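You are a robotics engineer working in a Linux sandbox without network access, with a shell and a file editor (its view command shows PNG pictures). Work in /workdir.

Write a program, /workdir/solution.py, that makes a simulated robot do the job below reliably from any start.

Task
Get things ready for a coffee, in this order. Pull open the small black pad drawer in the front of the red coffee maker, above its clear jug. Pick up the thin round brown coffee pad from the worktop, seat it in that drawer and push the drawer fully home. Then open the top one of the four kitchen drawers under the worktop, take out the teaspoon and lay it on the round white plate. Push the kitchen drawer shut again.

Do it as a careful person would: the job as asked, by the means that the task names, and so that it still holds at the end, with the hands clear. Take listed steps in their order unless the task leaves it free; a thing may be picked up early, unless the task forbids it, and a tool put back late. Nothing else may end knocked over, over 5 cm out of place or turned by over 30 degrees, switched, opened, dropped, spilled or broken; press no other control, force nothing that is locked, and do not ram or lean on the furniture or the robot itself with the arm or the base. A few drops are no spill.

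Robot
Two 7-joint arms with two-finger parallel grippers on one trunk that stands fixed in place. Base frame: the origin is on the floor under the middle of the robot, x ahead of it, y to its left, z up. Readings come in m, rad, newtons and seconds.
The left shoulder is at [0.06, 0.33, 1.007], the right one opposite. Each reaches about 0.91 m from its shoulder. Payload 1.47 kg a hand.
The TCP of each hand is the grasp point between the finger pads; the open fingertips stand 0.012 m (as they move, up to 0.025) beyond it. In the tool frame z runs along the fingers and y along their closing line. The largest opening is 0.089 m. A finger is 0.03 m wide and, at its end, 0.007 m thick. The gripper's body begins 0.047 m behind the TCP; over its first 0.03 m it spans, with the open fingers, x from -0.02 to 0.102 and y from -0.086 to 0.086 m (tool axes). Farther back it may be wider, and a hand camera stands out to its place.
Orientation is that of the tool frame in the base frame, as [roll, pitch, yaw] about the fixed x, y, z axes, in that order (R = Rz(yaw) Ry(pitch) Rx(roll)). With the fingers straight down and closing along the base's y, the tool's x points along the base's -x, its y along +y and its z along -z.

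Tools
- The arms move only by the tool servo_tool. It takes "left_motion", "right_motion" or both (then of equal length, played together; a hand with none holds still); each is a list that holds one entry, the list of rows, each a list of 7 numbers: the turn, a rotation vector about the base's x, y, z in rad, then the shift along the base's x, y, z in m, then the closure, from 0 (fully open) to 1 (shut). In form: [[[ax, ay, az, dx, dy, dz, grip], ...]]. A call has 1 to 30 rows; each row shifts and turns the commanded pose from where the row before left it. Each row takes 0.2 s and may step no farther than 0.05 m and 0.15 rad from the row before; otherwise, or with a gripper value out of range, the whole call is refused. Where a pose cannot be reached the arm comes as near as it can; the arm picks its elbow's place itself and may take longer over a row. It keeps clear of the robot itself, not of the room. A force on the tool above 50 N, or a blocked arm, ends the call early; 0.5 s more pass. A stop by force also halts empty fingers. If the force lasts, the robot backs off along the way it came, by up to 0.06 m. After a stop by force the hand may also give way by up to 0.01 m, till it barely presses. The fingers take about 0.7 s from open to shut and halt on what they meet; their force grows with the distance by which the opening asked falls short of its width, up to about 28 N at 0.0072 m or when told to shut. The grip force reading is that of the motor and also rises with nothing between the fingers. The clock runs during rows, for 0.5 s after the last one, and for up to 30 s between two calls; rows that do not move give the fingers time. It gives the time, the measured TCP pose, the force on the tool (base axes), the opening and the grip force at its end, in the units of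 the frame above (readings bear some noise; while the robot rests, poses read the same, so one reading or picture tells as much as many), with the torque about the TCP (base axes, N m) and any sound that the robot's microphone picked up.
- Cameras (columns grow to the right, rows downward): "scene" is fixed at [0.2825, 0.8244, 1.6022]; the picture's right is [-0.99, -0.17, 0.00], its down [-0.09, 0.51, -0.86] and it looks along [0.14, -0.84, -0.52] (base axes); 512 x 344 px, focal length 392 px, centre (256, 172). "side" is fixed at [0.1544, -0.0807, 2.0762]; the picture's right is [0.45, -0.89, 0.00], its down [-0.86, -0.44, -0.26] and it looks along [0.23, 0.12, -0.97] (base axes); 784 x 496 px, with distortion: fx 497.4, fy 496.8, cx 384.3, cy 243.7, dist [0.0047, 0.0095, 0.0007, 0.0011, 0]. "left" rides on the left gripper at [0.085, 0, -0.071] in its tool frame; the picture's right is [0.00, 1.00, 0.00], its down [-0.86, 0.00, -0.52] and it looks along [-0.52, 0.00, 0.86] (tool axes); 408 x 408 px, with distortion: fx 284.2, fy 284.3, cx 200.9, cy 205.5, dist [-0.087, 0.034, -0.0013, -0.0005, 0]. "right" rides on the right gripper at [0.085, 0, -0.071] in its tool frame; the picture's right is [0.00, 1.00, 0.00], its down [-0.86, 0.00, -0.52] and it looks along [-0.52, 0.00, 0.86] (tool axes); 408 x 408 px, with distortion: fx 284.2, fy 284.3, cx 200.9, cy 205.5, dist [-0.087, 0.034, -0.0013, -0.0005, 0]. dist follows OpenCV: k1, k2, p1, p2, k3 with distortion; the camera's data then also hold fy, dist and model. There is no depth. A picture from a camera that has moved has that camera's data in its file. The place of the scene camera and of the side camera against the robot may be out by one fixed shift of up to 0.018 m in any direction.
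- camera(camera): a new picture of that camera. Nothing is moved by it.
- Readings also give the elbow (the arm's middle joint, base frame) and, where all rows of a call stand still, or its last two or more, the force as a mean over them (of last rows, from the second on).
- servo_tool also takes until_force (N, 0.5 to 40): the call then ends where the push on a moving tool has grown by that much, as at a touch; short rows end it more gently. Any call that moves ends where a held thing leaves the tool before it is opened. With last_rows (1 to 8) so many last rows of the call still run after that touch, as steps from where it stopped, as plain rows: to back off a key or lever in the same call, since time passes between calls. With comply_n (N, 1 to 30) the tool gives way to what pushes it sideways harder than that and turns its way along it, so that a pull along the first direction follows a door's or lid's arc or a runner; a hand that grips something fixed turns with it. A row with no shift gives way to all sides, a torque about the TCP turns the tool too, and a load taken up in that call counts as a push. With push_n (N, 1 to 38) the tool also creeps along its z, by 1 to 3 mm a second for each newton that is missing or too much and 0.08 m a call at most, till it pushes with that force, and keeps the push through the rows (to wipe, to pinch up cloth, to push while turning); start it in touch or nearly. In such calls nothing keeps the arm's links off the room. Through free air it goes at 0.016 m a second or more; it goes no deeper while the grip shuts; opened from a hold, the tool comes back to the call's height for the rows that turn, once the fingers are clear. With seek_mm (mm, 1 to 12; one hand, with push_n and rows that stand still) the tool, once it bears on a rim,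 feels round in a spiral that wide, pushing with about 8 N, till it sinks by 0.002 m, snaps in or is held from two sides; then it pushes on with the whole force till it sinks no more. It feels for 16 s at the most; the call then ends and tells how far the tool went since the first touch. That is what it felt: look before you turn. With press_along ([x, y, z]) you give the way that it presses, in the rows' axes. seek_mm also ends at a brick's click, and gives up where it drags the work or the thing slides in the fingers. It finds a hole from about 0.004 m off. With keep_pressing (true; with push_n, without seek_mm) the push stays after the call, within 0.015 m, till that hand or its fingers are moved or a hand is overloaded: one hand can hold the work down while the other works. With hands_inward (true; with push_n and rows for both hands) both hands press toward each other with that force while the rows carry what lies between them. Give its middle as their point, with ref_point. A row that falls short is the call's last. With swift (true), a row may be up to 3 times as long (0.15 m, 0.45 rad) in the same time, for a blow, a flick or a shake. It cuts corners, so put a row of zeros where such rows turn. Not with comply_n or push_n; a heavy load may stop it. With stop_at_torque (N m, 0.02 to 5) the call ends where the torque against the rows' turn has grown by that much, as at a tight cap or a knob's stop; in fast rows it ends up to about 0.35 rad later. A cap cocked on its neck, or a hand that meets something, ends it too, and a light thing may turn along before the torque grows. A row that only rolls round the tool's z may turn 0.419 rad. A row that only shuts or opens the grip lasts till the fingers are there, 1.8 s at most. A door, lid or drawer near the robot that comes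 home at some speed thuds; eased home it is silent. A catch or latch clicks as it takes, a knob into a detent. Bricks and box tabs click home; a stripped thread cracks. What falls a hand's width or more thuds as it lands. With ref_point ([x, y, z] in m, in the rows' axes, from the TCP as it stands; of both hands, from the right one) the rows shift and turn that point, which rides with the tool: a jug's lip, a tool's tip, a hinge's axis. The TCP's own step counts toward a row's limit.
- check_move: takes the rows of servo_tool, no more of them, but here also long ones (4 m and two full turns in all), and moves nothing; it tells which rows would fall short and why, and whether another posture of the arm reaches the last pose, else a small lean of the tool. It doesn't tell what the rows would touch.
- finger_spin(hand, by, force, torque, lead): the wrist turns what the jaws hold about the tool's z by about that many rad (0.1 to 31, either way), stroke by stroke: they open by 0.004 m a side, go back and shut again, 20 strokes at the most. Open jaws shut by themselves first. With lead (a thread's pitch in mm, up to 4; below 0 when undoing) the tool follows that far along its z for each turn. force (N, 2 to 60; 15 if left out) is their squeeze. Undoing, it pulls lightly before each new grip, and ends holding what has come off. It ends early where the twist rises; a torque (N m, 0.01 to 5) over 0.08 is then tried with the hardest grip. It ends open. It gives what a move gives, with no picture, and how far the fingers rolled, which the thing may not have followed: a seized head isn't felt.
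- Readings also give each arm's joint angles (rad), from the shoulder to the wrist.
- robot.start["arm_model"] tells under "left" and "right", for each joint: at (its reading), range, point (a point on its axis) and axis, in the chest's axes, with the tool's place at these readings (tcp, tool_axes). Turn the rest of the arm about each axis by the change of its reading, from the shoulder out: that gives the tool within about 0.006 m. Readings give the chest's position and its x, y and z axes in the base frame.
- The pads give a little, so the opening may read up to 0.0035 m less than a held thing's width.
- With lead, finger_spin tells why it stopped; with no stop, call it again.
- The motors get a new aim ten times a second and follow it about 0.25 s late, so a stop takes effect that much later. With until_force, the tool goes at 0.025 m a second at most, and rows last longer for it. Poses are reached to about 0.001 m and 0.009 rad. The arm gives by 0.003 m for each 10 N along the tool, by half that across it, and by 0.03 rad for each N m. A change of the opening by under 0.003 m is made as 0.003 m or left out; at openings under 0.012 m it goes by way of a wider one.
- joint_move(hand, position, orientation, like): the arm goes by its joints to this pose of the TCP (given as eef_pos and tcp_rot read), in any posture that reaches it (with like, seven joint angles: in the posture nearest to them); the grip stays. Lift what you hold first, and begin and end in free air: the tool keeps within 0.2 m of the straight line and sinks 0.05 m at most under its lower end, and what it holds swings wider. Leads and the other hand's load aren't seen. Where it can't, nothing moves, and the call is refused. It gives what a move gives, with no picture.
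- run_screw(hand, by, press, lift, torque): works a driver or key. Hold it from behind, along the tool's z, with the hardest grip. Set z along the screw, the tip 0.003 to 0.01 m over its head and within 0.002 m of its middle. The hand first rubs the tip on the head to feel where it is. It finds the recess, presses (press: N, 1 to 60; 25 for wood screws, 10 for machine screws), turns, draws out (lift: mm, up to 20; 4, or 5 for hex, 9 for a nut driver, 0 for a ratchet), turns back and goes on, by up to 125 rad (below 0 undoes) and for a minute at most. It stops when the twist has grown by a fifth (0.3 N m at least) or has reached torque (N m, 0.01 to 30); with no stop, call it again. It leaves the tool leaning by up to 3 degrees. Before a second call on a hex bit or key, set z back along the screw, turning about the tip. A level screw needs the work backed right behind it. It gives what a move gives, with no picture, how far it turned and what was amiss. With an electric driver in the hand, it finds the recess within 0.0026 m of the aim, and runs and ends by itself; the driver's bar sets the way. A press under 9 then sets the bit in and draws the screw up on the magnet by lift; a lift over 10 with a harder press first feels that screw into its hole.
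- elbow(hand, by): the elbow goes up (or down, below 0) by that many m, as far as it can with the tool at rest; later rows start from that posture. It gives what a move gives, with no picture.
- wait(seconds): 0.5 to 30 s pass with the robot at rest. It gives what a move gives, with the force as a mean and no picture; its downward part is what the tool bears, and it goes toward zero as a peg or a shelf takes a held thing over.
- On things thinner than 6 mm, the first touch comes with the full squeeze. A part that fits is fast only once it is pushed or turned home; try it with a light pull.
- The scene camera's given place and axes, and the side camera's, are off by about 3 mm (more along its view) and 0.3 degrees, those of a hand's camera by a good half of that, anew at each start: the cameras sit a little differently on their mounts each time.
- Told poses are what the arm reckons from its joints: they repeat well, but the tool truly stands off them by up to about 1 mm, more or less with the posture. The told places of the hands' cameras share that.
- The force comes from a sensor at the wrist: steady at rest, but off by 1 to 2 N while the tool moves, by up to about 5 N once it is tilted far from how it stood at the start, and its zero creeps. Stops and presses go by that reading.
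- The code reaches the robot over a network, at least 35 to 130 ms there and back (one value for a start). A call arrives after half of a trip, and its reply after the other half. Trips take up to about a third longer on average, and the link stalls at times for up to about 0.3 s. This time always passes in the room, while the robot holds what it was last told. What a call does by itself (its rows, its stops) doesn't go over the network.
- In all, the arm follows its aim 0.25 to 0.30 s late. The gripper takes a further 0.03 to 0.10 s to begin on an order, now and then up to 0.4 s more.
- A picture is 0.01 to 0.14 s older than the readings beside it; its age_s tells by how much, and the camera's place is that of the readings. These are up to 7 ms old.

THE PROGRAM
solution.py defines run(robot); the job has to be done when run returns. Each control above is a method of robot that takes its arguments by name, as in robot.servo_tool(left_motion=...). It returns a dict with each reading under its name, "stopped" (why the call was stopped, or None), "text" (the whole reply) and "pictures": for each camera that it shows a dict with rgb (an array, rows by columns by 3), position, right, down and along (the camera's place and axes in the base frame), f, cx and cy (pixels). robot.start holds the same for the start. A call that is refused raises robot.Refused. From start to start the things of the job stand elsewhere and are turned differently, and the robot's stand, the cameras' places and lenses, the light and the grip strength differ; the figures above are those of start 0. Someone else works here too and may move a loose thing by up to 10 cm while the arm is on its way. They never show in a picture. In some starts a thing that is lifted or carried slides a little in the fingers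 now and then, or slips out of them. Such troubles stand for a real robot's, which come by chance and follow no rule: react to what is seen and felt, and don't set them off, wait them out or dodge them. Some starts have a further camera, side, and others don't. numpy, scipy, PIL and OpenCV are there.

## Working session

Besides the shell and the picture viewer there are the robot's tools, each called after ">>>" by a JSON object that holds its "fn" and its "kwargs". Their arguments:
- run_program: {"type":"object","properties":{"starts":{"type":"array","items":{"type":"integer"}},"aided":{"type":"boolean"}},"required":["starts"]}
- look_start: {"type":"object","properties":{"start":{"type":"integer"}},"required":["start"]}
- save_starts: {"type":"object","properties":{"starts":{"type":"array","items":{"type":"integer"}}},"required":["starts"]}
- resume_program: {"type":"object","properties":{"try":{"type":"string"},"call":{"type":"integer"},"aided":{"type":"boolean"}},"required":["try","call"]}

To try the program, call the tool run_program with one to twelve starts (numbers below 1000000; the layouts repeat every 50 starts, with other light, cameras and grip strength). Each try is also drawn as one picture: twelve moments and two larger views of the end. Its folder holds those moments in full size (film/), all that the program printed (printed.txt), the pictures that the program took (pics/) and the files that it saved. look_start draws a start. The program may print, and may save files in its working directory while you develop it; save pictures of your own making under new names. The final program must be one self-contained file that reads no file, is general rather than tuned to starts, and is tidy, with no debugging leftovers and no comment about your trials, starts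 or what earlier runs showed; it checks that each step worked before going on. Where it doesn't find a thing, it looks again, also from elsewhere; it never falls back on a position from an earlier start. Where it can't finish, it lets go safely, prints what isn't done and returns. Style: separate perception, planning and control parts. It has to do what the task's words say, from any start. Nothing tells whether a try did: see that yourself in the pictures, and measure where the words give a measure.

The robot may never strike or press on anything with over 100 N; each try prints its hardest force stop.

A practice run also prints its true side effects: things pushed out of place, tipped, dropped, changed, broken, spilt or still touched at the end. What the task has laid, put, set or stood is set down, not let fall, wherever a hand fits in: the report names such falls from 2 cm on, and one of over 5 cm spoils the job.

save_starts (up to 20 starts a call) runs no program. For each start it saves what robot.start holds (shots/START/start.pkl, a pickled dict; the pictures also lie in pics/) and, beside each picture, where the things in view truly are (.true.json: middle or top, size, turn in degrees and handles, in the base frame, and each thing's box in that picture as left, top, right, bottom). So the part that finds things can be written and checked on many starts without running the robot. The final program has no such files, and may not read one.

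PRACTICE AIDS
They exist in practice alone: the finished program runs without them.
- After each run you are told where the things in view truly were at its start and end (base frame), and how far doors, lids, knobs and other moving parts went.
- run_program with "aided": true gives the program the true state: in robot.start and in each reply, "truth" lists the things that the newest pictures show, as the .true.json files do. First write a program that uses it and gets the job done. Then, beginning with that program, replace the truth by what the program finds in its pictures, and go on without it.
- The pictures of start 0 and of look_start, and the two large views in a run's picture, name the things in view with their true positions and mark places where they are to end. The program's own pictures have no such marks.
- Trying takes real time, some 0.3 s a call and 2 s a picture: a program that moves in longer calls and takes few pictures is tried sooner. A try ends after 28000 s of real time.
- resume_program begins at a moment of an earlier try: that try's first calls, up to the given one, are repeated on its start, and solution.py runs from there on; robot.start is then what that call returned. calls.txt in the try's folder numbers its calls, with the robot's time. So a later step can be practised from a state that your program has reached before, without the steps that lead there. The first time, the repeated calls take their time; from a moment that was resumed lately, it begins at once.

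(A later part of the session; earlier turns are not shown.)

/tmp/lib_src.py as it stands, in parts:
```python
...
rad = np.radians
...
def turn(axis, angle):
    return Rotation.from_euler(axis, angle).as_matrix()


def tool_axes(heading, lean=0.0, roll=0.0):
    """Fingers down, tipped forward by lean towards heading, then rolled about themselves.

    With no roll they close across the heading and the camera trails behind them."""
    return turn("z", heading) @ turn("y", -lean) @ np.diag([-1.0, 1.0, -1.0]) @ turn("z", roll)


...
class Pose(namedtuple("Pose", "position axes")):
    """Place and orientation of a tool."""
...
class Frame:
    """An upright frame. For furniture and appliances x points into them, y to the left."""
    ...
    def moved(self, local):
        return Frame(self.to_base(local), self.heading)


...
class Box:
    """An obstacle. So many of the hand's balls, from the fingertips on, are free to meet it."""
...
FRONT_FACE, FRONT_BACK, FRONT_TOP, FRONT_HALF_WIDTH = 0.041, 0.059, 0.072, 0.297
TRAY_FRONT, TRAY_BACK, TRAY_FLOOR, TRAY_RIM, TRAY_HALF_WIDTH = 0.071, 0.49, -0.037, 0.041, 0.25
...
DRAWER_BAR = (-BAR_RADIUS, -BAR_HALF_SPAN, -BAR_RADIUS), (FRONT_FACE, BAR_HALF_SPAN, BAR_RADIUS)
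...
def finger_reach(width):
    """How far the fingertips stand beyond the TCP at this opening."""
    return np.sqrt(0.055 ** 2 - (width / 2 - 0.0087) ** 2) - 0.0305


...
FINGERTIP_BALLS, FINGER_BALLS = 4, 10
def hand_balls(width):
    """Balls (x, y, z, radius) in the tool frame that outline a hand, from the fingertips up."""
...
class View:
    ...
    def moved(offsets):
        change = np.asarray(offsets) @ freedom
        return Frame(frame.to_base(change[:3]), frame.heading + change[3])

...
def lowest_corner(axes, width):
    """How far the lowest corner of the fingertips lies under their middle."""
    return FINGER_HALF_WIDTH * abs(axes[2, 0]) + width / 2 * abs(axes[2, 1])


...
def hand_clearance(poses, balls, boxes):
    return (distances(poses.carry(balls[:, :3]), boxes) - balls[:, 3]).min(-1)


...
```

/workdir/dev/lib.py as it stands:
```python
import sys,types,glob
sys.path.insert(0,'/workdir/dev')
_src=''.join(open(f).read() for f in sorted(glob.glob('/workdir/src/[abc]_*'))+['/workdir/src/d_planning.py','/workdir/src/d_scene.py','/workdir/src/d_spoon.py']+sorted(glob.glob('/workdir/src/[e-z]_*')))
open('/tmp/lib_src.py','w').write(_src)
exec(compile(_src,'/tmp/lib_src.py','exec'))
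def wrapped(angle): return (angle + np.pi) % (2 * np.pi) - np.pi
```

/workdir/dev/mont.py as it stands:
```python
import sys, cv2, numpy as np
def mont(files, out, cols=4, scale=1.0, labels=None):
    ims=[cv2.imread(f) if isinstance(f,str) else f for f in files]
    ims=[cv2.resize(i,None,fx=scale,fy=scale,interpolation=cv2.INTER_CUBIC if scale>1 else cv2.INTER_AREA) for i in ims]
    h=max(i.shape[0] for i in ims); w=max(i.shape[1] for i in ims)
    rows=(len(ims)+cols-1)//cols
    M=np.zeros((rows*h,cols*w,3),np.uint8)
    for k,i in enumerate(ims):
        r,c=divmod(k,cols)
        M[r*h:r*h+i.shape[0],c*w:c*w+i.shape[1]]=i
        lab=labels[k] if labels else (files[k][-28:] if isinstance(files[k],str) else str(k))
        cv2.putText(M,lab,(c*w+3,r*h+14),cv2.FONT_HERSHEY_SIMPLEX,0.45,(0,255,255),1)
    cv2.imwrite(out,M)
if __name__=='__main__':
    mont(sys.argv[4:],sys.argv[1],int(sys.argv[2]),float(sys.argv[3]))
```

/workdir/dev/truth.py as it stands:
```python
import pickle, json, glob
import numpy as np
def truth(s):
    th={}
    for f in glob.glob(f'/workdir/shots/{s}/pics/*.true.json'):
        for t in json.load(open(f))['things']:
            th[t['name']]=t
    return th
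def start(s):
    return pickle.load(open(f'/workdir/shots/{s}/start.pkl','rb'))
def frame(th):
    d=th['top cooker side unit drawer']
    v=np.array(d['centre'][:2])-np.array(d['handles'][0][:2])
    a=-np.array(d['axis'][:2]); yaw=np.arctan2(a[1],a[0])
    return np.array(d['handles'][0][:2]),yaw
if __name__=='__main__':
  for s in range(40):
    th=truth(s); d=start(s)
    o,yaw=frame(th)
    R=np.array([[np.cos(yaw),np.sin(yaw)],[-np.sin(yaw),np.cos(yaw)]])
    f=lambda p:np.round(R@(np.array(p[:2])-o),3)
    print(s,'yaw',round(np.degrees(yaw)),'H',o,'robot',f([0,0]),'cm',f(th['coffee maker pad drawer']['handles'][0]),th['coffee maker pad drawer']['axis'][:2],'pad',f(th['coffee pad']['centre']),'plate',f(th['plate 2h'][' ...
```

```bash
cd /workdir; cat src/d_scene.py src/d_spoon.py
```

```text
# ======================================================================================
# Planning: the scene, and the options for each step in it
# ======================================================================================

@dataclass
class Scene:
    """What has been found so far."""
    kitchen: Frame = None
    maker: Frame = None
    handle: Frame = None
    plate: np.ndarray = None  # the middle of its floor
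    basket_out: float = 0.0
    drawer_out: float = 0.0

    def basket(self):
        return self.maker.moved((-self.basket_out, 0, 0))

    def drawer(self):
        return self.handle.moved((-self.drawer_out, 0, 0))

    def obstacles(self, travelling=False):
        """While the arm travels, the fingers keep clear of everything as well."""
        boxes = self.fixtures() + self.basket_boxes() + self.drawer_boxes()
        return [replace(box, exempt=0) for box in boxes] if travelling else boxes

    def fixtures(self):
        kitchen, wide = self.kitchen, FRONT_HALF_WIDTH
        boxes = [Box(kitchen, (0, -3, -WORKTOP_THICKNESS), (1, 3, 0), FINGERTIP_BALLS),
                 Box(kitchen, (0, -3, 0), (1, 3, LOW_THINGS), FINGER_BALLS),
                 Box(kitchen, (CUPBOARD_SETBACK, -3, CUPBOARD_HEIGHT), (1, 3, 2))]
        spans = [(-3, 3)]
        if self.maker:
            place = kitchen.to_local(self.maker.origin)[1]
            spans = [(-3, place - 0.3), (place + 0.3, 3)]
            boxes += self.maker_boxes()
        boxes += [Box(kitchen, (APPLIANCE_SETBACK, low, 0), (1, high, APPLIANCE_HEIGHT)) for low, high in spans]
        if self.handle is None:
            return boxes + [Box(kitchen, (-0.015, -3, -1), (1, 3, 0))]
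        return boxes + [Box(self.handle, (-0.01, -3, -1), (1, -wide, FRONT_TOP)),
                        Box(self.handle, (-0.01, wide, -1), (1, 3, FRONT_TOP)),
                        Box(self.handle, (-0.01, -wide, -1), (1, wide, -FRONT_TOP - 0.04))]

    def maker_boxes(self):
        return [Box(self.maker, *part, FINGERTIP_BALLS) for part in (MAKER_BASE, MAKER_HEAD, MAKER_JUG, MAKER_TANK)]

    def basket_boxes(self):
        return [Box(self.basket(), *part, FINGER_BALLS) for part in (BASKET_BOWL, BASKET_TAB)] if self.maker else []

    def drawer_boxes(self):
        if self.handle is None:
            return []
        boxes = [Box(self.drawer(), *part) for part in (DRAWER_BAR, *DRAWER_WALLS)]
        return boxes + [Box(self.drawer(), *DRAWER_BOTTOM, FINGER_BALLS)]

    def screens(self, point):
        """What may hide things that lie near the point, in the drawer or on the worktop."""
        if self.in_drawer(point):
            return self.fixtures()[:1] + [Box(self.drawer(), *wall) for wall in DRAWER_WALLS]
        return self.maker_boxes() + self.basket_boxes() + self.beside(point)

    def beside(self, point):
        """The plate as an obstacle, if the point lies beside it on the worktop."""
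        if self.plate is None or abs(self.kitchen.to_local(point)[2]) > PLATE_FLOOR / 2:
            return []
        half = np.array([PLATE_RADIUS, PLATE_RADIUS * np.tan(rad(15)), PLATE_RIM - PLATE_FLOOR])
        return [Box(Frame(self.plate, heading), -half, half) for heading in rad(np.arange(0, 180, 30))]

    def settled(self, spoon):
        """The spoon's frame, raised if it lies across the plate's rim."""
        radii = np.linalg.norm(spoon.to_base(SPOON_OUTLINE) - self.plate, axis=1)
        if radii.min() < PLATE_RADIUS - 0.005 < radii.max():
            return Frame(np.append(spoon.origin[:2], self.plate[2] + (PLATE_RIM - PLATE_FLOOR) / 2), spoon.heading)
        return spoon

    def spans(self, point, reach):
        """The ranges of x and y, from the point, that the drawer's floor or the worktop has within reach of it."""
        if self.in_drawer(point):
            x, y, _ = self.drawer().to_local(point)
            spans = (TRAY_FRONT - x, TRAY_BACK - x), (-TRAY_HALF_WIDTH - y, TRAY_HALF_WIDTH - y)
        else:
            spans = (-self.kitchen.to_local(point)[0], 1), (-1, 1)
        return [(max(low + 0.005, -reach), min(high - 0.005, reach)) for low, high in spans]

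    def under_basket(self, point):
        x, y, _ = self.basket().to_local(point)
        return x > TAB_END and abs(y) < 0.1

    def gap(self):
        """The width of the opening between the kitchen drawer's front and the worktop."""
        return self.drawer_out - FRONT_BACK

    def in_drawer(self, point):
        return point[2] < self.kitchen.origin[2] - WORKTOP_THICKNESS

    def too_deep(self, point):
        """How far a point in the drawer lies behind the place where a hand gets at it best."""
        return self.handle.to_local(point)[0] + min(0.1, self.gap() / 2 - 0.03) if self.in_drawer(point) else 0.0

    def ground_under(self, point):
        """Where a thing comes to lie that is let go at this point: on the worktop, or else in the drawer."""
        x, y, z = self.kitchen.to_local(point)
        return self.kitchen.to_base((x, y, 0 if x > 0 and z > 0 else TRAY_FLOOR - BAR_DEPTH))

    def drawer_room(self):
        """How far the kitchen drawer can come out before it nears the robot's own stand."""
        outs = np.arange(0.0, DRAWER_TRAVEL, 0.002)
        outline = [(FRONT_FACE, y, -FRONT_TOP) for y in np.linspace(-FRONT_HALF_WIDTH, FRONT_HALF_WIDTH, 61)]
        free = [STAND[0].distance(self.handle.moved((-out, 0, 0)).to_base(outline)).min() > 0.008 for out in outs]
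        return float(outs[np.argmin(free + [False]) - 1])


def lowest_corner(axes, width):
    """How far the lowest corner of the fingertips lies under their middle."""
    return FINGER_HALF_WIDTH * abs(axes[2, 0]) + width / 2 * abs(axes[2, 1])


def tips_at(point, axes, width):
    """The pose that has the middle of the fingertips at the point."""
    return Pose(np.asarray(point, float), axes).backed(finger_reach(width))


TIGHTEST, EASY, ROOMY = 0.003, 0.009, 0.02  # clearances of the hand


def cramp(clearance):
    """The penalty for having no more room than that."""
    return 3 * np.square(np.maximum(0, 1 - clearance / ROOMY)) + 10 * np.square(np.maximum(0, 1 - clearance / EASY))


def parking_options(hand, shoulder):
    """Poses high up and out to the side of the shoulder."""
    options = []
    for swing, roll in product((50, 70, 90), (-90, 0, 90)):
        heading = np.sign(shoulder[1]) * rad(swing)
        pose = Pose(shoulder + 0.3 * towards(heading) + 0.26 * UP, tool_axes(heading, 0, rad(roll)))
        options.append(Option(hand, [pose], FULL_OPENING, abs(swing - 70) / 40))
    return options


def viewing_options(mounts, target, eyes, heading):
    """Poses that aim a hand's camera at the target from one of the eyes; earlier eyes are better."""
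    options = []
    for (hand, mount), (rank, eye), roll in product(mounts.items(), enumerate(eyes), (0, -35, 35, 180, 145, -145)):
        along = (target - eye) / np.linalg.norm(target - eye)
        right = np.cross(towards(heading) + 0.5 * UP, along)
        right /= np.linalg.norm(right)
        axes = np.column_stack([right, np.cross(along, right), along]) @ turn("z", rad(roll)) @ mount.axes.T
        options.append(Option(hand, [Pose(eye - axes @ mount.position, axes)], FULL_OPENING,
                              0.8 * rank + abs(np.sin(rad(roll)))))
    return options


def clear_eyes(place, points, screens, asides=(0, -25, 25)):
    """Places in the frame from which a camera looks down on the points past the screens, the steepest first."""
    eyes = [0.27 * turn("z", rad(aside)) @ turn("y", rad(elevation)) @ (-1, 0, 0)
            for elevation, aside in product((68, 55, 45, 37, 30, 24, 19), asides)]
    hidden = [np.any([screen.hides(eye, points, 0.01) for screen in screens], axis=0).sum()
              for eye in place.to_base(eyes)]
    return [eyes[index] for index in np.argsort(hidden, kind="stable")[:9]]


def tab_options(scene, end):
    """Pinch the pad drawer's tab by its sides and slide it till it is that far out."""
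    options = []
    for hand, lean, roll in product(HANDS, rad([45, 60, 75]), rad([0, 180])):
        tips = np.array([TAB_ROOT - 0.005 - FINGER_HALF_WIDTH * np.cos(lean), 0, TAB_HEIGHT - 0.012 * np.cos(lean)])
        axes = tool_axes(scene.maker.heading, lean, roll)
        first, last = (tips_at(scene.maker.to_base(tips - (out, 0, 0)), axes, TAB_WIDTH)
                       for out in (scene.basket_out, end))
        options.append(Option(hand, [first.backed(0.07), first, last, last.backed(0.06)], 0.062,
                              abs(lean - rad(60)), dict(thickness=TAB_WIDTH)))
    return options


def pad_hold(point, heading, lean, roll):
    """The pose in which the fingers hold a level pad by its edge; the point is under the pad's middle."""
    axes = tool_axes(heading, lean, roll)
    ahead = FINGER_HALF_WIDTH * np.cos(lean) * min(1.0, lean / rad(25)) * 0.75
    tips = point + (lowest_corner(axes, 0) + 0.001) * UP + ahead * towards(heading)
    return tips_at(tips, axes, 2 * PAD_RADIUS)


PAD_OPENING = 0.082
PAD_RELEASE = 0.0145  # over the basket's floor: deeper down, the fingers have no room to open


def finger_room(hold, rims):
    """How far fingers that shut on the pad in this pose stay from low things with these points on their rims."""
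    balls = np.vstack([hand_balls(width)[:FINGER_BALLS] for width in (2 * PAD_RADIUS, PAD_OPENING)])
    ways = hold.carry(balls[:, :3])[:, None] - rims
    return (np.linalg.norm(np.maximum(ways, (-np.inf, -np.inf, 0)), axis=-1) - balls[:, 3:]).min(initial=1.0)


def pad_options(scene, pad, rims):
    """Take the pad by its edge, and carry it up beside the basket and into it, nearly level."""
    basket, options = scene.basket(), []
    x, y, _ = basket.to_local(pad)
    corner = np.array((min(x, -0.03), np.copysign(max(abs(y), 0.16), y), 0))
    for swing, roll, lean, tip in rad(list(product(np.arange(-90, 91, 22.5), (0, 180), (25, 35, 45, 55), (0, 12)))):
        hold, low = (pad_hold(point, basket.heading + swing, lean - tip, roll)
                     for point in (pad, basket.to_base(corner + 0.06 * UP)))
        high, over, seat = (pad_hold(basket.to_base(point), basket.heading, lean, roll) for point in (
            corner + (BASKET_RIM + 0.025) * UP, (BASKET_RIM + 0.02) * UP, (BASKET_FLOOR + PAD_RELEASE) * UP))
        lifted, room = hold.shifted(0.045 * UP), finger_room(hold, rims)
        if room > TIGHTEST:
            options += [Option(hand, [lifted, hold, lifted, low, high, over, seat], PAD_OPENING,
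                               0.5 * abs(swing) + 2 * tip + lean + cramp(room)) for hand in HANDS]
    return options


def roomy_place(scene, pad, rims):
    """The place on the worktop, not far off, that the pad can slide to and that has the most room round it."""
    places = grid(Frame(pad, scene.kitchen.heading), *2 * [np.arange(-0.1, 0.101, 0.01)]).reshape(-1, 3)
    places = places[np.linalg.norm(places - pad, axis=1) > 0.025]
    ways = pad + np.linspace(0, 1, 6)[:, None, None] * (places - pad)
    room = np.linalg.norm((ways[:, :, None] - rims[::10])[..., :2], axis=-1).min(-1, initial=0.08)
    room[-1] = np.minimum(room[-1], 1.2 * scene.kitchen.to_local(places)[:, 0])
    room[-1] = np.minimum(room[-1], distances(places + BASKET_FLOOR * UP, scene.basket_boxes() + scene.maker_boxes()))
    barred = room[:-1].min(0) < min(room[0, 0], PAD_RADIUS + 0.005)
    return places[np.argmax(room[-1] - 0.2 * np.linalg.norm(places - pad, axis=1) - barred)]


def righting_options(pad, rims, goal):
    """Take a pad in this pose by the ends of its level diameter, and lay it down at the goal, as flat as may be."""
    options, lowest = [], pad.carry(CENTRED_PAD)[:, 2].min()
    for heading, lean, aside in product(rad(np.arange(0, 360, 10)), rad([0, 20, 35]), (-0.009, 0, 0.009)):
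        axes = tool_axes(heading, lean)
        tips, normal = pad.position + axes @ (aside, 0, 0.007), pad.axes[:, 2] @ axes
        if abs(normal[1]) > 0.1 or tips[2] - lowest_corner(axes, 0) < lowest - 0.002:
            continue
        slant = np.arctan(normal[0] / normal[2])
        for hand, roll in product(HANDS, rad([0, 180])):
            hold = tips_at(tips, tool_axes(heading, lean, roll), 2 * PAD_RADIUS)
            laid = tips_at(goal + 0.01 * UP, tool_axes(heading, np.clip(slant, -0.8, 0.8), roll), 2 * PAD_RADIUS)
            lifted = hold.shifted(0.045 * UP)
            options.append(Option(hand, [lifted, hold, lifted, laid.shifted(0.06 * UP), laid], PAD_OPENING,
                                  5 * abs(normal[1]) + 2 * abs(slant) - 300 * min(finger_room(hold, rims), EASY)))
    return options


def dragging_options(scene, pad, goal):
    """Put the shut fingers on top of the pad and slide it to the goal."""
    options = []
    for hand, swing, lean, roll in product(HANDS, rad([-45, 0, 45]), rad([15, 35, 55]), rad([0, 180])):
        axes = tool_axes(scene.kitchen.heading + swing, lean, roll)
        ahead = FINGER_HALF_WIDTH * np.cos(lean) * towards(scene.kitchen.heading + swing)
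        first, last = (tips_at(point + ahead + (PAD_THICKNESS + lowest_corner(axes, 0)) * UP, axes, 0.0)
                       for point in (pad, goal))
        options.append(Option(hand, [first.shifted(0.05 * UP), first, last, last.shifted(0.04 * UP)], 0.0,
                              abs(swing) + lean))
    return options


RIM_FREE = 0.145  # from so far out on, a hand gets at the drawer's front from above
HANDLE_FREE = 0.2  # up to so far out, a hand gets at the handle from the front
WIDE_OPEN = 0.42


def handle_options(scene, end):
    """Take the drawer's handle from the front and slide it till it is that far out."""
    options = []
    for hand, lean, roll, swing in product(HANDS, rad([55, 65, 75]), rad([90, -90]), rad([-40, -20, 0, 20, 40])):
        axes = tool_axes(scene.handle.heading, lean, roll) @ turn("y", swing)
        first, last = (Pose(scene.handle.to_base((-out, 0, 0)), axes).backed(0.004) for out in (scene.drawer_out, end))
        options.append(Option(hand, [first.backed(0.07), first, last, last.backed(0.06)], 0.04,
                              abs(swing), dict(thickness=2 * BAR_RADIUS)))
    return options


def rim_options(scene, end):
    """Take the upper edge of the drawer's front from above and slide it till it is that far out."""
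    options = []
    for hand, lean, roll, along in product(HANDS, rad([-20, 0, 20]), rad([0, 180]), np.linspace(-0.18, 0.18, 7)):
        axes = tool_axes(scene.handle.heading + rad(90), lean, roll)
        first, last = (Pose(scene.handle.to_base(((FRONT_FACE + FRONT_BACK) / 2 - out, along, FRONT_TOP + 0.006)), axes)
                       for out in (scene.drawer_out, end))
        options.append(Option(hand, [first.shifted(0.08 * UP), first, last, last.shifted(0.08 * UP)], 0.045,
                              1.5 * abs(lean) + 3 * abs(along), dict(thickness=FRONT_BACK - FRONT_FACE)))
    return options


# ======================================================================================
# Planning: getting the teaspoon out of the drawer
# ======================================================================================

SPOON_OPENING = 0.026
CLEAR_HEIGHT = 0.045  # of the fingertips over the worktop, once they are out of the drawer
CARRY_HEIGHT = 0.085  # so that a spoon which sags in the fingers still passes over the plate's rim
LANE = TRAY_HALF_WIDTH - 0.08  # no farther from the drawer's middle does the spoon cross the worktop's edge


def hand_clearance(poses, balls, boxes):
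    return (distances(poses.carry(balls[:, :3]), boxes) - balls[:, 3]).min(-1)


def stacked(poses):
    return Pose(np.array([pose.position for pose in poses]), np.array([pose.axes for pose in poses]))


def way_out(scene, pose, balls):
    """Poses from one in the drawer up to the clear height, on the clearest way; or None.

    The hand rises level by level, and between levels may shift across the gap and turn."""
    first = pose.backed(0.016 / -pose.axes[2, 2])
    rise = max(0.001, scene.kitchen.origin[2] + CLEAR_HEIGHT - first.carry(balls[:FINGERTIP_BALLS, :3])[:, 2].min())
    rises = np.linspace(0, rise, 2 + int(rise / 0.015))
    shifts, turns = np.arange(-44, 13) * 0.005, rad(np.arange(-9, 10) * 10)
    axes = np.array([first.turned(angle).axes for angle in turns])
    effort = 0.012 * np.arange(-6, 7)[:, None] ** 2 + 0.24 * np.arange(-1, 2) ** 2
    boxes, costs = scene.obstacles(), []
    for level in rises:
        if costs:
            before = ndimage.grey_erosion(costs[-1], structure=-effort, mode="constant", cval=np.inf)
        else:
            before = np.where((shifts[:, None] == 0) & (turns == 0), 0.0, np.inf)
        cells = np.nonzero(np.isfinite(before))
        free = hand_clearance(Pose(first.position + level * UP + shifts[cells[0], None] * scene.kitchen.inward,
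                                   axes[cells[1]]), balls, boxes)
        before[cells] += np.where(free > TIGHTEST, cramp(free), np.inf)
        if not np.isfinite(before).any():
            return None
        costs.append(before)
    way, cell = [], np.unravel_index(costs[-1].argmin(), costs[-1].shape)
    for index in reversed(range(len(rises))):
        way.append(first.shifted(rises[index] * UP + shifts[cell[0]] * scene.kitchen.inward).turned(turns[cell[1]]))
        below = np.pad(costs[index - 1], ((6, 6), (1, 1)), constant_values=np.inf)
        steps = below[cell[0]:cell[0] + 13, cell[1]:cell[1] + 3] + effort
        cell = np.add(cell, np.unravel_index(steps.argmin(), effort.shape)) - (6, 1)
    return [pose] + way[::-1]


def rest_of(way, pose):
    """The poses of a rising or falling way that still lie ahead of this pose."""
    sign = np.sign(way[-1].position[2] - way[0].position[2])
    return [ahead for ahead in way[:-1] if sign * (ahead.position[2] - pose.position[2]) > 0.003] + way[-1:]


class Pinch(namedtuple("Pinch", "along lean side roll twist")):
    """A hold on the spoon: so far from its middle, leaning along it and to its side.

    With a twist, the closing fingers first turn the spoon by that much."""

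    def held(self, spoon):
        """Where the spoon lies once the fingers have shut on it."""
        return Frame(spoon.to_base((self.along, 0, 0)), spoon.heading + self.twist).moved((-self.along, 0, 0))

    def pose(self, held):
        axes = Rotation.from_rotvec(self.side * held.inward).as_matrix() @ tool_axes(held.heading, self.lean, self.roll)
        ahead = 0.6 * FINGER_HALF_WIDTH * np.cos(self.lean) * np.clip(self.lean / rad(25), -1, 1)
        tips = (self.along + ahead, 0.005 * np.tan(self.side), lowest_corner(axes, SPOON_OPENING))
        return tips_at(held.to_base(tips), axes, SPOON_OPENING)

    def penalty(self):
        return 30 * abs(self.along + 0.012) + abs(self.lean) + 3 * abs(self.side) + 4 * abs(self.twist)


def pinches_with(leans, sides, twists):
    """All pinches of the spoon's handle with these angles, in degrees."""
    return [Pinch(*values)
            for values in product((-0.012, -0.028, 0.005), rad(leans), rad(sides), rad([0, 180]), rad(twists))]


PLAIN_PINCHES = pinches_with([0, -15, 15, -30, 30], [0], [0])
AWKWARD_PINCHES = pinches_with(range(-40, 41, 10), range(-16, 17, 8), range(-24, 25, 12))


def pinch_sketches(scene, spoon, pinches, least):
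    """Pinches that the hand has room for, each with a rough way to the plate to judge the reach by."""
    poses = [pinch.pose(pinch.held(spoon)) for pinch in pinches]
    free = hand_clearance(stacked(poses), hand_balls(SPOON_OPENING), scene.obstacles() + scene.beside(spoon.origin))
    penalties = np.array([pinch.penalty() for pinch in pinches]) + cramp(free)
    options = []
    for index in [index for index in np.argsort(penalties) if free[index] > least][:60]:
        for hand, swing in product(HANDS, rad([-75, 0, 75])):
            laid = pinches[index].pose(Frame(scene.plate, spoon.heading + swing))
            options.append(Option(hand, [poses[index], poses[index].shifted(0.2 * UP), laid], SPOON_OPENING,
                                  penalties[index], dict(hold=pinches[index])))
    return options


def carrying_options(scene, spoon, pinch):
    """Go in to the pinch and out again, and carry the spoon to the plate, never over the floor."""
    held = pinch.held(spoon)
    hold = pinch.pose(held)
    outline = (held.to_base(SPOON_OUTLINE) - hold.position) @ hold.axes
    balls = hand_balls(SPOON_OPENING)
    if scene.in_drawer(spoon.origin):
        way = way_out(scene, hold, np.vstack([balls, np.column_stack([outline, np.zeros(len(outline))])]))
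    else:
        way = [hold.shifted(rise * UP) for rise in (0, 0.025, CLEAR_HEIGHT)]
    if way is None:
        return []
    top, options = way[-1].shifted((CARRY_HEIGHT - CLEAR_HEIGHT) * UP), []
    penalty = pinch.penalty() + cramp(hand_clearance(stacked(way), balls, scene.obstacles()).min())
    x, _, z = scene.handle.to_local(top.position)
    lane = np.clip(scene.handle.to_local(scene.plate)[1], -LANE, LANE)
    crossing = scene.handle.to_base([(-0.04, lane, z), (0.06, lane, z)]) if x < 0 else []
    for hand, swing in product(HANDS, rad(np.arange(-120, 121, 20))):
        heading = held.heading + hold.gap_to(top)[1][2] + swing
        laid = pinch.pose(Frame(scene.plate, heading))
        stops = [top.position, *crossing, np.append(laid.position[:2], top.position[2])]
        carry = [Pose(stop, top.axes).turned(angle) for stop, angle in zip(stops, np.linspace(0, swing, len(stops)))]
        options.append(Option(hand, way[::-1] + way[1:] + carry + [laid], SPOON_OPENING, penalty + 0.3 * abs(swing),
                              dict(hold=pinch, way=way, carry=carry, heading=heading)))
    return options
```

```bash
cd /workdir; cat dev/data.py | head -80; python3 - <<'P' 2>/dev/null
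from PIL import Image
im=Image.open('runs/052_start704785/film/09_167s.png'); print(im.size)
w,h=im.size
im.crop((int(w*.3),int(h*.35),int(w*.8),h)).resize((int(w*.5*4),int(h*.65*4)),Image.LANCZOS).save('view/gap35.png')
P
```

```text
import sys,glob,time; sys.path.insert(0,'/workdir/dev')
import numpy as np; np.set_printoptions(linewidth=200,suppress=True)
from lib import *
import truth as TR, pk
from mont import mont
def mkview(p,rd,cam):
    if cam in HANDS: v=View(p,Pose(np.array(rd[cam+'_eef_pos']),Rotation.from_euler('xyz',rd[cam+'_tcp_rot']).as_matrix()),rd[cam+'_width'])
    else: v=View(p)
    v.rgb=p['rgb']; v.cam=cam; v.rd=rd; return v
def startviews(n):
    st=TR.start(n); return {c:mkview(p,st,c) for c,p in st['pictures'].items()}
def loadv(f):
    p,T,rd=pk.load(f); v=mkview(p,rd,p['camera']); v.T=T; v.f=f; v.saw=p['seen']; v.n=int(f.split('start')[1].split('/')[0]); return v
def files(tag,runs='0[01][0-9]'):
    return sorted(f for f in glob.glob(f'/workdir/runs/{runs}_start*/*_{tag}.pkl') if int(f.split('runs/')[1][:3])>=9)
def truescene(n,T=None):
    T=T or TR.truth(n); d=TR.truth(n)['top cooker side unit drawer']; yaw=bearing(-np.array(d['axis'])); H=Frame(np.array(d['handles'][0]),yaw)
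    b=T['coffee maker pad drawer']; my=bearing(-np.array(b['axis']))
    sc=Scene(H.moved((0.002,0,0.114)),Frame(np.array(b['handles'][0]),my).moved((0.073+b['now'],0,-0.185)),H)
    sc.basket_out=b['now']; sc.drawer_out=T['top cooker side unit drawer']['now']; return sc
def bgr(v): return v.rgb[:,:,::-1].copy()
def dots(im,v,pts,col=(0,255,0)):
    for u in v.project(np.asarray(pts,float).reshape(-1,3)):
        if abs(u).max()<2000: cv2.circle(im,(int(round(u[0])),int(round(u[1]))),0,col,-1)
    return im
def grey(a,lo,hi): return cv2.cvtColor(np.clip((a-lo)/(hi-lo)*255,0,255).astype(np.uint8),cv2.COLOR_GRAY2BGR)
def picview(f):
    import json
    p=json.load(open(f[:-4]+'.json')); p['rgb']=cv2.imread(f)[:,:,::-1].copy(); cam=f.split('_')[-1][:-4]
    if cam in HANDS:
        ax=np.column_stack([p['right'],p['down'],p['along']]); m=np.column_stack([[0,1,0],[-0.857,0,-0.515],[-0.515,0,0.857]])
        R=ax@m.T; v=View(p,Pose(np.array(p['position'])-R@[0.085,0,-0.071],R),0.089)
    else: v=View(p)
    v.rgb=p['rgb']; v.cam=cam; v.f=f; return v
def pics(run): return sorted(glob.glob(f'/workdir/runs/{run}/pics/*.png'),key=lambda f:int(f.split('/')[-1].split('_')[0]))
(640, 400)
```

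View /workdir/view/gap35.png

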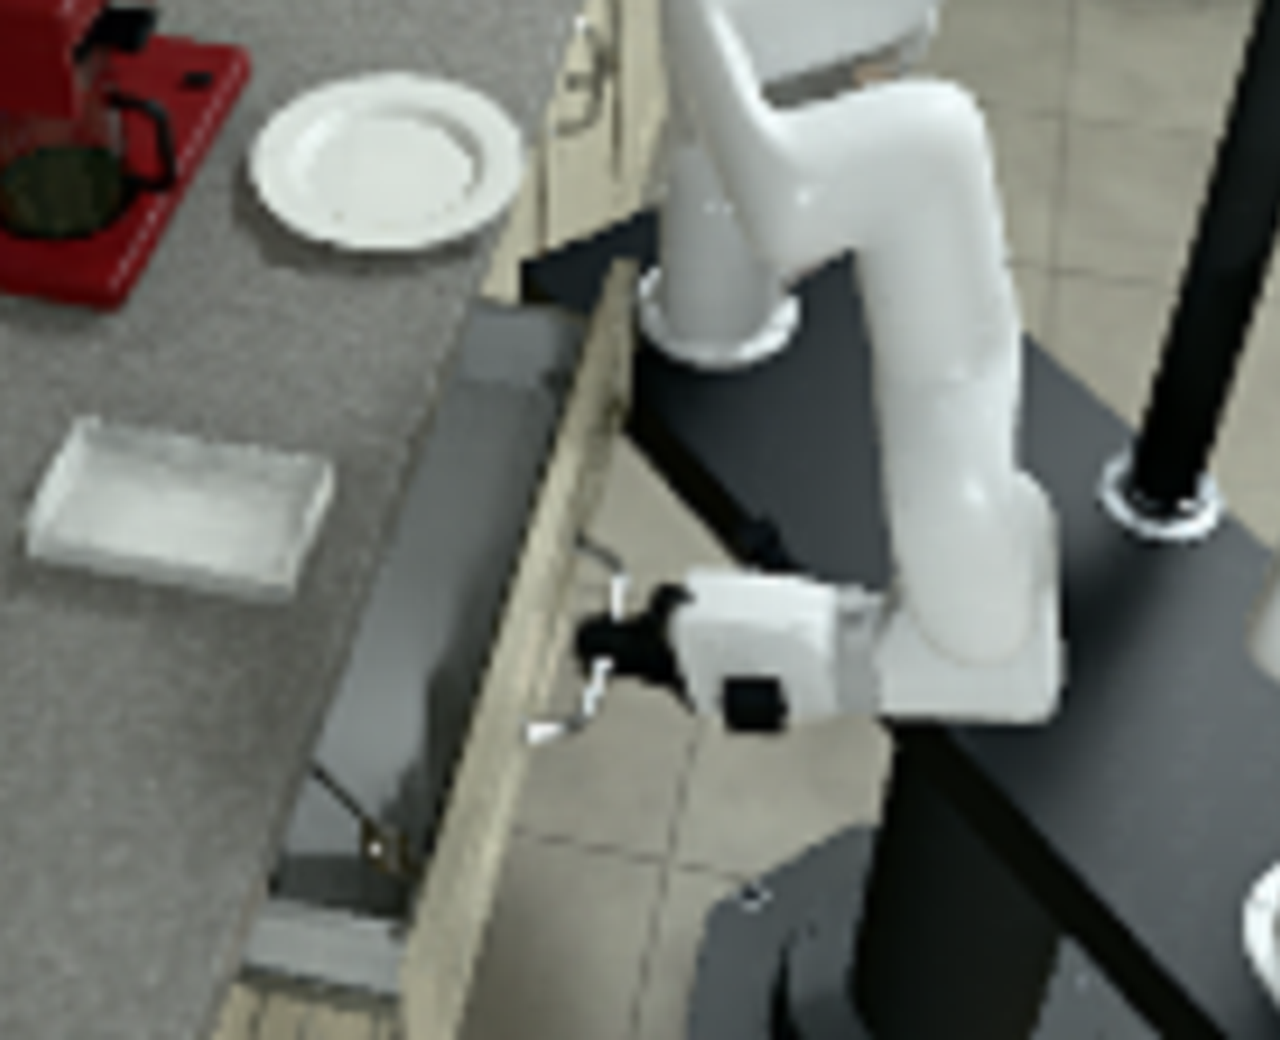

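```bash
cd /workdir; cat > dev/slot.py <<'P'
from data import *
def boxes(out):
    H=Frame(np.zeros(3),0.0); D=H.moved((-out,0,0))
    return [Box(H,(-0.002,-3,0.074),(1,3,0.114)),Box(D,(FRONT_FACE,-3,-1),(FRONT_BACK,3,FRONT_TOP)),Box(D,(FRONT_BACK,-3,-1),(TRAY_FRONT,3,TRAY_RIM)),
            Box(D,(FRONT_BACK,-3,-1),(1,3,TRAY_FLOOR),FINGER_BALLS), Box(D,*DRAWER_BAR)]
if __name__=='__main__':
  for width in (0.016,):
    balls=hand_balls(width)
    for out in (0.091,0.141,0.155):
        B=boxes(out); res=[]
        xs=np.arange(-0.12,0.1,0.002)
        for yaw in range(0,181,10):
          for lean in range(-70,71,5):
            for side in range(-60,61,10):
                ax=turn('z',rad(yaw))@turn('x',rad(side))@tool_axes(0,rad(lean))
                z=TRAY_FLOOR+lowest_corner(ax,width)+0.001
                P=np.column_stack([xs,0*xs,0*xs+z])-finger_reach(width)*ax[:,2]
                P=P[xs>TRAY_FRONT-out]
                c=hand_clearance(Pose(P,ax),balls,B); i=c.argmax()
                res.append((c[i],yaw,lean,side,xs[xs>TRAY_FRONT-out][i]))
        res.sort(reverse=True)
        print('out',out,'width',width)
        for r in res[:8]: print('  ',np.round(r,4))
        print('  side<=20:'); 
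        for r in [r for r in res if abs(r[3])<=20][:6]: print('  ',np.round(r,4))
        print('  camera inward:')
        for r in [r for r in res if r[1]>=90][:6]: print('  ',np.round(r,4))
P
cd dev; time python3 slot.py 2>/dev/null
```

```text
out 0.091 width 0.016
   [ -0.0119  80.      -5.     -40.       0.03  ]
   [ -0.0121 110.     -10.     -40.       0.03  ]
   [ -0.0121  60.      30.     -30.       0.03  ]
   [ -0.0122  90.     -20.     -40.       0.028 ]
   [ -0.0122  70.       5.     -40.       0.028 ]
   [ -0.0123 100.      -5.     -40.       0.032 ]
   [ -0.0125  70.      10.     -40.       0.032 ]
   [ -0.0125 110.     -15.     -40.       0.03  ]
  side<=20:
   [ -0.0129  60.      35.     -20.       0.026 ]
   [ -0.0134  50.      30.     -20.       0.022 ]
   [ -0.0137  60.      30.     -20.       0.024 ]
   [ -0.0138 120.     -40.     -20.       0.026 ]
   [ -0.0145  50.      35.     -20.       0.024 ]
   [ -0.0145 120.     -35.     -20.       0.024 ]
  camera inward:
   [ -0.0121 110.     -10.     -40.       0.03  ]
   [ -0.0122  90.     -20.     -40.       0.028 ]
   [ -0.0123 100.      -5.     -40.       0.032 ]
   [ -0.0125 110.     -15.     -40.       0.03  ]
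   [ -0.0127 100.       5.     -40.       0.028 ]
   [ -0.0129 120.     -30.     -30.       0.028 ]
out 0.141 width 0.016
   [-0.0035  0.     20.      0.     -0.014 ]
   [-0.0041  0.     15.      0.     -0.024 ]
   [-0.0042  0.     25.      0.     -0.002 ]
   [-0.0045  0.      0.      0.     -0.054 ]
   [-0.0049  0.     20.     10.     -0.012 ]
   [ -0.0049   0.      20.     -10.      -0.012 ]
   [-0.005  0.     5.     0.    -0.044]
   [-0.0051  0.     10.      0.     -0.034 ]
  side<=20:
   [-0.0035  0.     20.      0.     -0.014 ]
   [-0.0041  0.     15.      0.     -0.024 ]
   [-0.0042  0.     25.      0.     -0.002 ]
   [-0.0045  0.      0.      0.     -0.054 ]
   [-0.0049  0.     20.     10.     -0.012 ]
   [ -0.0049   0.      20.     -10.      -0.012 ]
  camera inward:
   [ -0.0082 170.     -20.      50.       0.002 ]
   [ -0.0082 180.      -5.      50.      -0.022 ]
   [ -0.0082 180.      -5.     -50.      -0.022 ]
   [ -0.0084 170.      -5.      50.      -0.056 ]
   [ -0.0086 170.       0.     -50.      -0.014 ]
   [ -0.0087 170.      10.     -40.      -0.054 ]
out 0.155 width 0.016
   [ 0.003  0.    20.     0.    -0.02 ]
   [ 0.0026  0.     15.     10.     -0.03  ]
   [ 0.0026  0.     15.      0.     -0.03  ]
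   [  0.0026   0.      15.     -10.      -0.03  ]
   [ 0.0011  0.     20.     10.     -0.018 ]
   [  0.0011   0.      20.     -10.      -0.018 ]
   [ 0.001 10.    15.    20.    -0.038]
   [ 0.001  0.    10.     0.    -0.04 ]
  side<=20:
   [ 0.003  0.    20.     0.    -0.02 ]
   [ 0.0026  0.     15.     10.     -0.03  ]
   [ 0.0026  0.     15.      0.     -0.03  ]
   [  0.0026   0.      15.     -10.      -0.03  ]
   [ 0.0011  0.     20.     10.     -0.018 ]
   [  0.0011   0.      20.     -10.      -0.018 ]
  camera inward:
   [ -0.0035 150.      20.     -40.      -0.042 ]
   [ -0.0035 140.      25.     -50.      -0.026 ]
   [ -0.0037 150.      15.     -40.      -0.032 ]
   [ -0.0038 130.      35.     -50.      -0.026 ]
   [ -0.004 130.     30.    -50.     -0.018]
   [ -0.0041 140.      25.     -40.      -0.038 ]
real	0m53.316s
user	0m52.259s
sys	0m0.194s
```

```bash
cd /workdir/dev; for f in e1 e2 e3 e4 e5 e6 e7 e8 e9 x1 x2 x3 m2 m3; do echo "=== $f $(wc -l < $f.py)"; head -c 520 $f.py; echo; done; ls ../runs | tr '\n' ' '; ls ../view | tr '\n' ' '
```

```text
=== e1 18
def run(robot):
    import os
    print(os.getcwd(), os.path.exists('/workdir/dev'))
    b=Bot(robot)
    print(robot.start['truth'])
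    H=np.array(b.truth['coffee maker pad drawer']['handles'][0]); K=np.array(b.truth['top cooker side unit drawer']['handles'][0])
    d=np.radians
    rep=b.move('left',[0.3,0.3,1.25]); print(rep['text'], rep.keys(), rep['pictures'].keys())
    b.move('right',H+[-0.25,0,0.12],tool(0,d(35))); b.pic('right')
    b.move('right',H+[-0.12,0,0.03],tool(0,d(45))); b.pic('right')
    b.move
=== e2 35
def run(robot):
    b=Bot(robot)
    H=np.array(b.truth['coffee maker pad drawer']['handles'][0]); K=np.array(b.truth['top cooker side unit drawer']['handles'][0])
    d=np.radians
    b.move('left',[0.3,0.45,1.25])
    R=tool(0,d(60))
    b.move('right',H+[-0.08,0,0.03],R,grip=0.25)
    b.move('right',H+[-0.012,0,0.004],R,v=0.015)
    b.pic('right')
    b.jaw('right',0)
    b.pic('right')
    rep=b.move('right',b.pose('right')[0]+[-0.125,0,0],R,v=0.005,until_force=20); print(rep['text'])
    b.pic('right'); print(
=== e3 41
def run(robot):
    b=Bot(robot); d=np.radians
    k=Kin(robot.start,'left')
    cam=np.array(robot.start['pictures']['scene']['position'])
    b.move('right',[0.3,-0.45,1.25])
    p=np.array([0.40,0.42,1.2])
    # tool leaned so that the scene camera sees it square on
    v=p+[0,0,0.1]-cam; v/=np.linalg.norm(v)
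    z=np.array([0,0,-1.])+v*v[2]; z/=np.linalg.norm(z)
    R1=np.c_[np.cross(-v,z),-v,z]
    R2=R1@rz(d(-90))
    for i,(R,gs) in enumerate([(R1,[0,1]),(R2,[0,0.25,0.55,0.8,1])]):
        q,e=k.ik(p,R,b.las
=== e4 23
def run(robot):
    s=Dev(robot); A=s.arms; sc=s.scene
    s.park('left'); s.park('right')
    o=s.start(handle_options(sc,0,0.12),sc.boxes(),'handle'); h=o.hand
    A.set_width(h,0.04); A.go(h,o.poses[0]); A.line(h,o.poses[1],step=0.012); s.show(h,'at')
    A.set_width(h,0); s.show(h,'grip')
    for x in (0.004,0.01,0.03,0.12):
        A.line(h,o.poses[1].shifted(-x*sc.handle.inward),step=0.012); s.show(h,'pull')
    A.set_width(h,0.04); A.go(h,o.poses[3]); sc.drawer_out=0.12
    d=widest(sc); print('widest',d)
  
=== e5 38
def run(robot):
    sc=true_scene(robot); M=Mover(robot,sc); A=M.arms
    M.park('left'); M.park('right')
    o=M.begin(tab_options(sc,0.113)); h=o.hand; show(A,h,'tab'); tag('tab'); A.view(h)
    A.line(h,o.poses[1],step=0.008); A.set_width(h,0); show(A,h,'grip')
    for x in (0.005,0.03,0.08,0.113):
        A.line(h,o.poses[1].shifted(-x*sc.maker.inward),step=0.006); show(A,h,'pull')
    A.set_width(h,0.062); A.go(h,o.poses[3]); sc.basket_out=0.113
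    tag('basket'); b=sc.basket(); M.view(b.to_base((0,0,BASKET_FL
=== e6 18
def run(robot):
    sc=true_scene(robot); M=Mover(robot,sc); A=M.arms
    M.park('left'); M.park('right')
    o=M.begin(tab_options(sc,0.113)); h=o.hand; show(A,h,'tab'); tag('tab'); A.view(h)
    A.line(h,o.poses[1],step=0.008); A.set_width(h,0); show(A,h,'grip')
    for x in (0.03,0.113):
        A.line(h,o.poses[1].shifted(-x*sc.maker.inward),step=0.006); show(A,h,'pull')
    A.set_width(h,0.062); A.go(h,o.poses[3]); sc.basket_out=0.113
    tag('basket'); b=sc.basket(); M.view(b.to_base((0,0,BASKET_FLOOR)),[b.to
=== e7 105
def run(robot):
    sc=true_scene(robot); M=Mover(robot,sc); A=M.arms; K=sc.kitchen; top=K.origin[2]
    t0=time.process_time()
    def need(o,what):
        if o is None: raise Trouble('no plan: '+what)
        log('PLAN',what,o.hand,{k:np.round(v,2).tolist() for k,v in o.notes.items()},round(o.penalty,2),'cpu',round(time.process_time()-t0)); return o
    def view(name,frame,target,eyes,hands=HANDS):
        tag(name); v=M.view(frame.to_base(target),[frame.to_base(e) for e in eyes],hands)
        if v is None: log
=== e8 17
def run(robot):
    sc,M,A=resumed(robot,22); sc.drawer_out=0.3; K=sc.kitchen
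    tag('look'); M.view(sc.handle.to_base((0.02,-0.06,TRAY_FLOOR)),[sc.handle.to_base((-0.2,-0.06,0.17))]); print(spoon_text(sc))
    for along,move,mode in ((-0.05,(-0.02,0,0),'pos'),(0.0,(-0.03,0,0),'push'),(-0.055,(0,0.1,0),'push'),(0.047,(-0.02,-0.06,0),'push'),(0.005,(-0.02,0,0),'pos')):
        sp=true_spoon(sc); c=sp.to_base((along,0,0.004)); os=[]
        for hand,roll,lean in product(HANDS,(90,-90),(20,30,40,45,50,55)):
         
=== e9 4
def run(robot):
    sc=true_scene(robot); M=Mover(robot,sc); A=M.arms
    for h in HANDS:
        A.go(h,A.pose(h).shifted((-0.06,0,0))); tag('pair'+h); A.view(h)

=== x1 6
def run(robot):
    job=resumed(robot); sc=job.scene; A=job.arms; job.mover.park_both()
    o=job.begin(handle_options(sc,sc.drawer_out+0.03),sc.fixtures()); h=o.hand
    A.line(h,o.poses[1],step=0.012); A.clamp(h); p=A.pose(h)
    A.feel(h,-0.06*sc.handle.inward,25); print('moved',mm((p.position-A.pose(h).position)@sc.handle.inward),'from',sc.drawer_out,'room',sc.drawer_room(),A.force(h))
    A.set_width(h,0.04); A.go(h,A.pose(h).backed(0.06))

=== x2 21
def run(robot):
    job=resumed(robot); sc=job.scene; A=job.arms; M=job.mover; H=sc.handle; M.park_both()
    o=job.begin(handle_options(sc,sc.drawer_out+0.03),sc.fixtures()); h=o.hand
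    A.line(h,o.poses[1],step=0.012); A.clamp(h); A.feel(h,-0.06*sc.handle.inward,25); A.set_width(h,0.04); A.go(h,A.pose(h).backed(0.06))
    def now():
        for x in robot.camera(camera='scene')['truth']: TRUTH[x['name']]=x
        return TRUTH['top cooker side unit drawer']['now']
    sc.drawer_out=now(); print('out',sc.drawer_o
=== x3 18
def run(robot):
    job=resumed(robot); sc=job.scene; A=job.arms; M=job.mover; H=sc.handle; M.park_both(); out0=sc.drawer_out; rim=out0>0.2
    o=job.begin((rim_options if rim else handle_options)(sc,out0-0.12),sc.fixtures()); h=o.hand; g=other_than(h)
    A.line(h,o.poses[1],step=0.012); A.clamp(h); P=A.pose(h)
    def now():
        for c in ('side','scene',h):
            with suppress(Exception):
                T=robot.camera(camera=c)['truth']
                for x in T: TRUTH[x['name']]=x
                if 
=== m2 44
from wt import *
def match2(view, support, spans, screens):
    step, reach = 0.0012, 82
    points = grid(support.moved((0, 0, 0.007)), *(np.arange(low, high, step) for low, high in spans))
    seen = ndimage.binary_erosion(in_sight(view, points, screens), iterations=2)
    if seen.sum() < 400: return None
    nearest = tuple(ndimage.distance_transform_edt(~seen, return_distances=False, return_indices=True))
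    values = view.read(blur(view.brightness, 0.5), points)[0][nearest]
    slopes = np.dot(np.stack(np.grad
=== m3 9
from wt import *
if __name__=='__main__':
    fs=sorted(glob.glob('/workdir/runs/0[23][0-9]*/08_pad.pkl')); seenn=set(); ims=[]
    fs=[f for f in fs if not (f.split('start')[1] in seenn or seenn.add(f.split('start')[1]))]
    for f in fs[:25]+sorted(glob.glob('/workdir/runs/033_start13/*_pad.pkl'))[1:4]:
        v=loadv(f); K=kitchen_of(v); pad=np.array(v.T['coffee pad']['centre'])*(1,1,0)+(0,0,0.91)
        im=dots(bgr(v),v,find_rims(v,K,pad)); u=v.project(pad).astype(int); im=cv2.copyMakeBorder(im,120,120,120,12
003_start0 004_start0 005_start0 006_start0 006_start1 006_start14 006_start3 006_start35 006_start5 007_start5 008_start8 009_start0 009_start22 009_start23 009_start32 009_start4 009_start8 010_start22 011_start22 012_start0 012_start2 012_start22 012_start6 012_start7 012_start9 013_start22 014_start22 015_start10 015_start11 015_start12 015_start13 015_start15 015_start16 015_start17 015_start22 016_start1 016_start20 016_start27 016_start3 016_start30 016_start32 016_start35 016_start38 017_start0 017_start14 018_start16 018_start18 018_start19 018_start20 018_start21 018_start22 018_start23 018_start24 018_start5 018_start8 019_start1 019_start23 019_start25 019_start26 019_start27 019_start28 019_start29 019_start3 019_start32 019_start35 019_start4 020_start2 021_start35 022_start28 023_start1 024_start3 025_start28 026_start28 027_start35 028_start1 029_start1 030_start3 031_start1 031_start23 031_start3 031_start4 032_start56 032_start57 032_start59 032_start66 032_start72 032_start74 032_start77 032_start78 033_start10 033_start11 033_start12 033_start13 033_start15 033_start17 033_start57 034_start12 034_start13 034_start15 034_start17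 034_start18 034_start21 035_start11 035_start12 035_start13 035_start15 035_start17 035_start18 036_start17 036_start30 036_start31 036_start33 036_start34 036_start36 036_start37 036_start38 036_start39 037_start32 037_start35 037_start51 037_start53 037_start54 038_start100 038_start101 038_start102 038_start103 038_start104 038_start105 038_start106 038_start107 038_start108 038_start109 040_start101 040_start110 040_start111 040_start112 040_start113 040_start114 040_start115 040_start116 040_start117 040_start118 040_start119 040_start120 041_start121 041_start122 041_start123 041_start124 041_start125 041_start126 041_start127 041_start128 041_start129 041_start130 041_start131 041_start132 042_start133 042_start134 042_start136 042_start137 042_start138 042_start139 042_start151 042_start153 042_start154 042_start201 042_start203 042_start204 043_start40 043_start41 043_start42 043_start43 043_start44 043_start45 043_start46 043_start47 043_start48 043_start49 046_start47 047_start44 048_start44 049_start44 050_start144 050_start194 050_start244 050_start294 050_start344 050_start394 051_start147 051_start194 051_start344 051_start444 051_start494 051_start97 052_start147698 052_start213986 052_start295005 052_start320469 052_start324127 052_start347028 052_start376230 052_start662920 052_start673157 052_start704785 052_start713808 052_start740296 a.png gap35.png m.png m1.png m2.png 
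```

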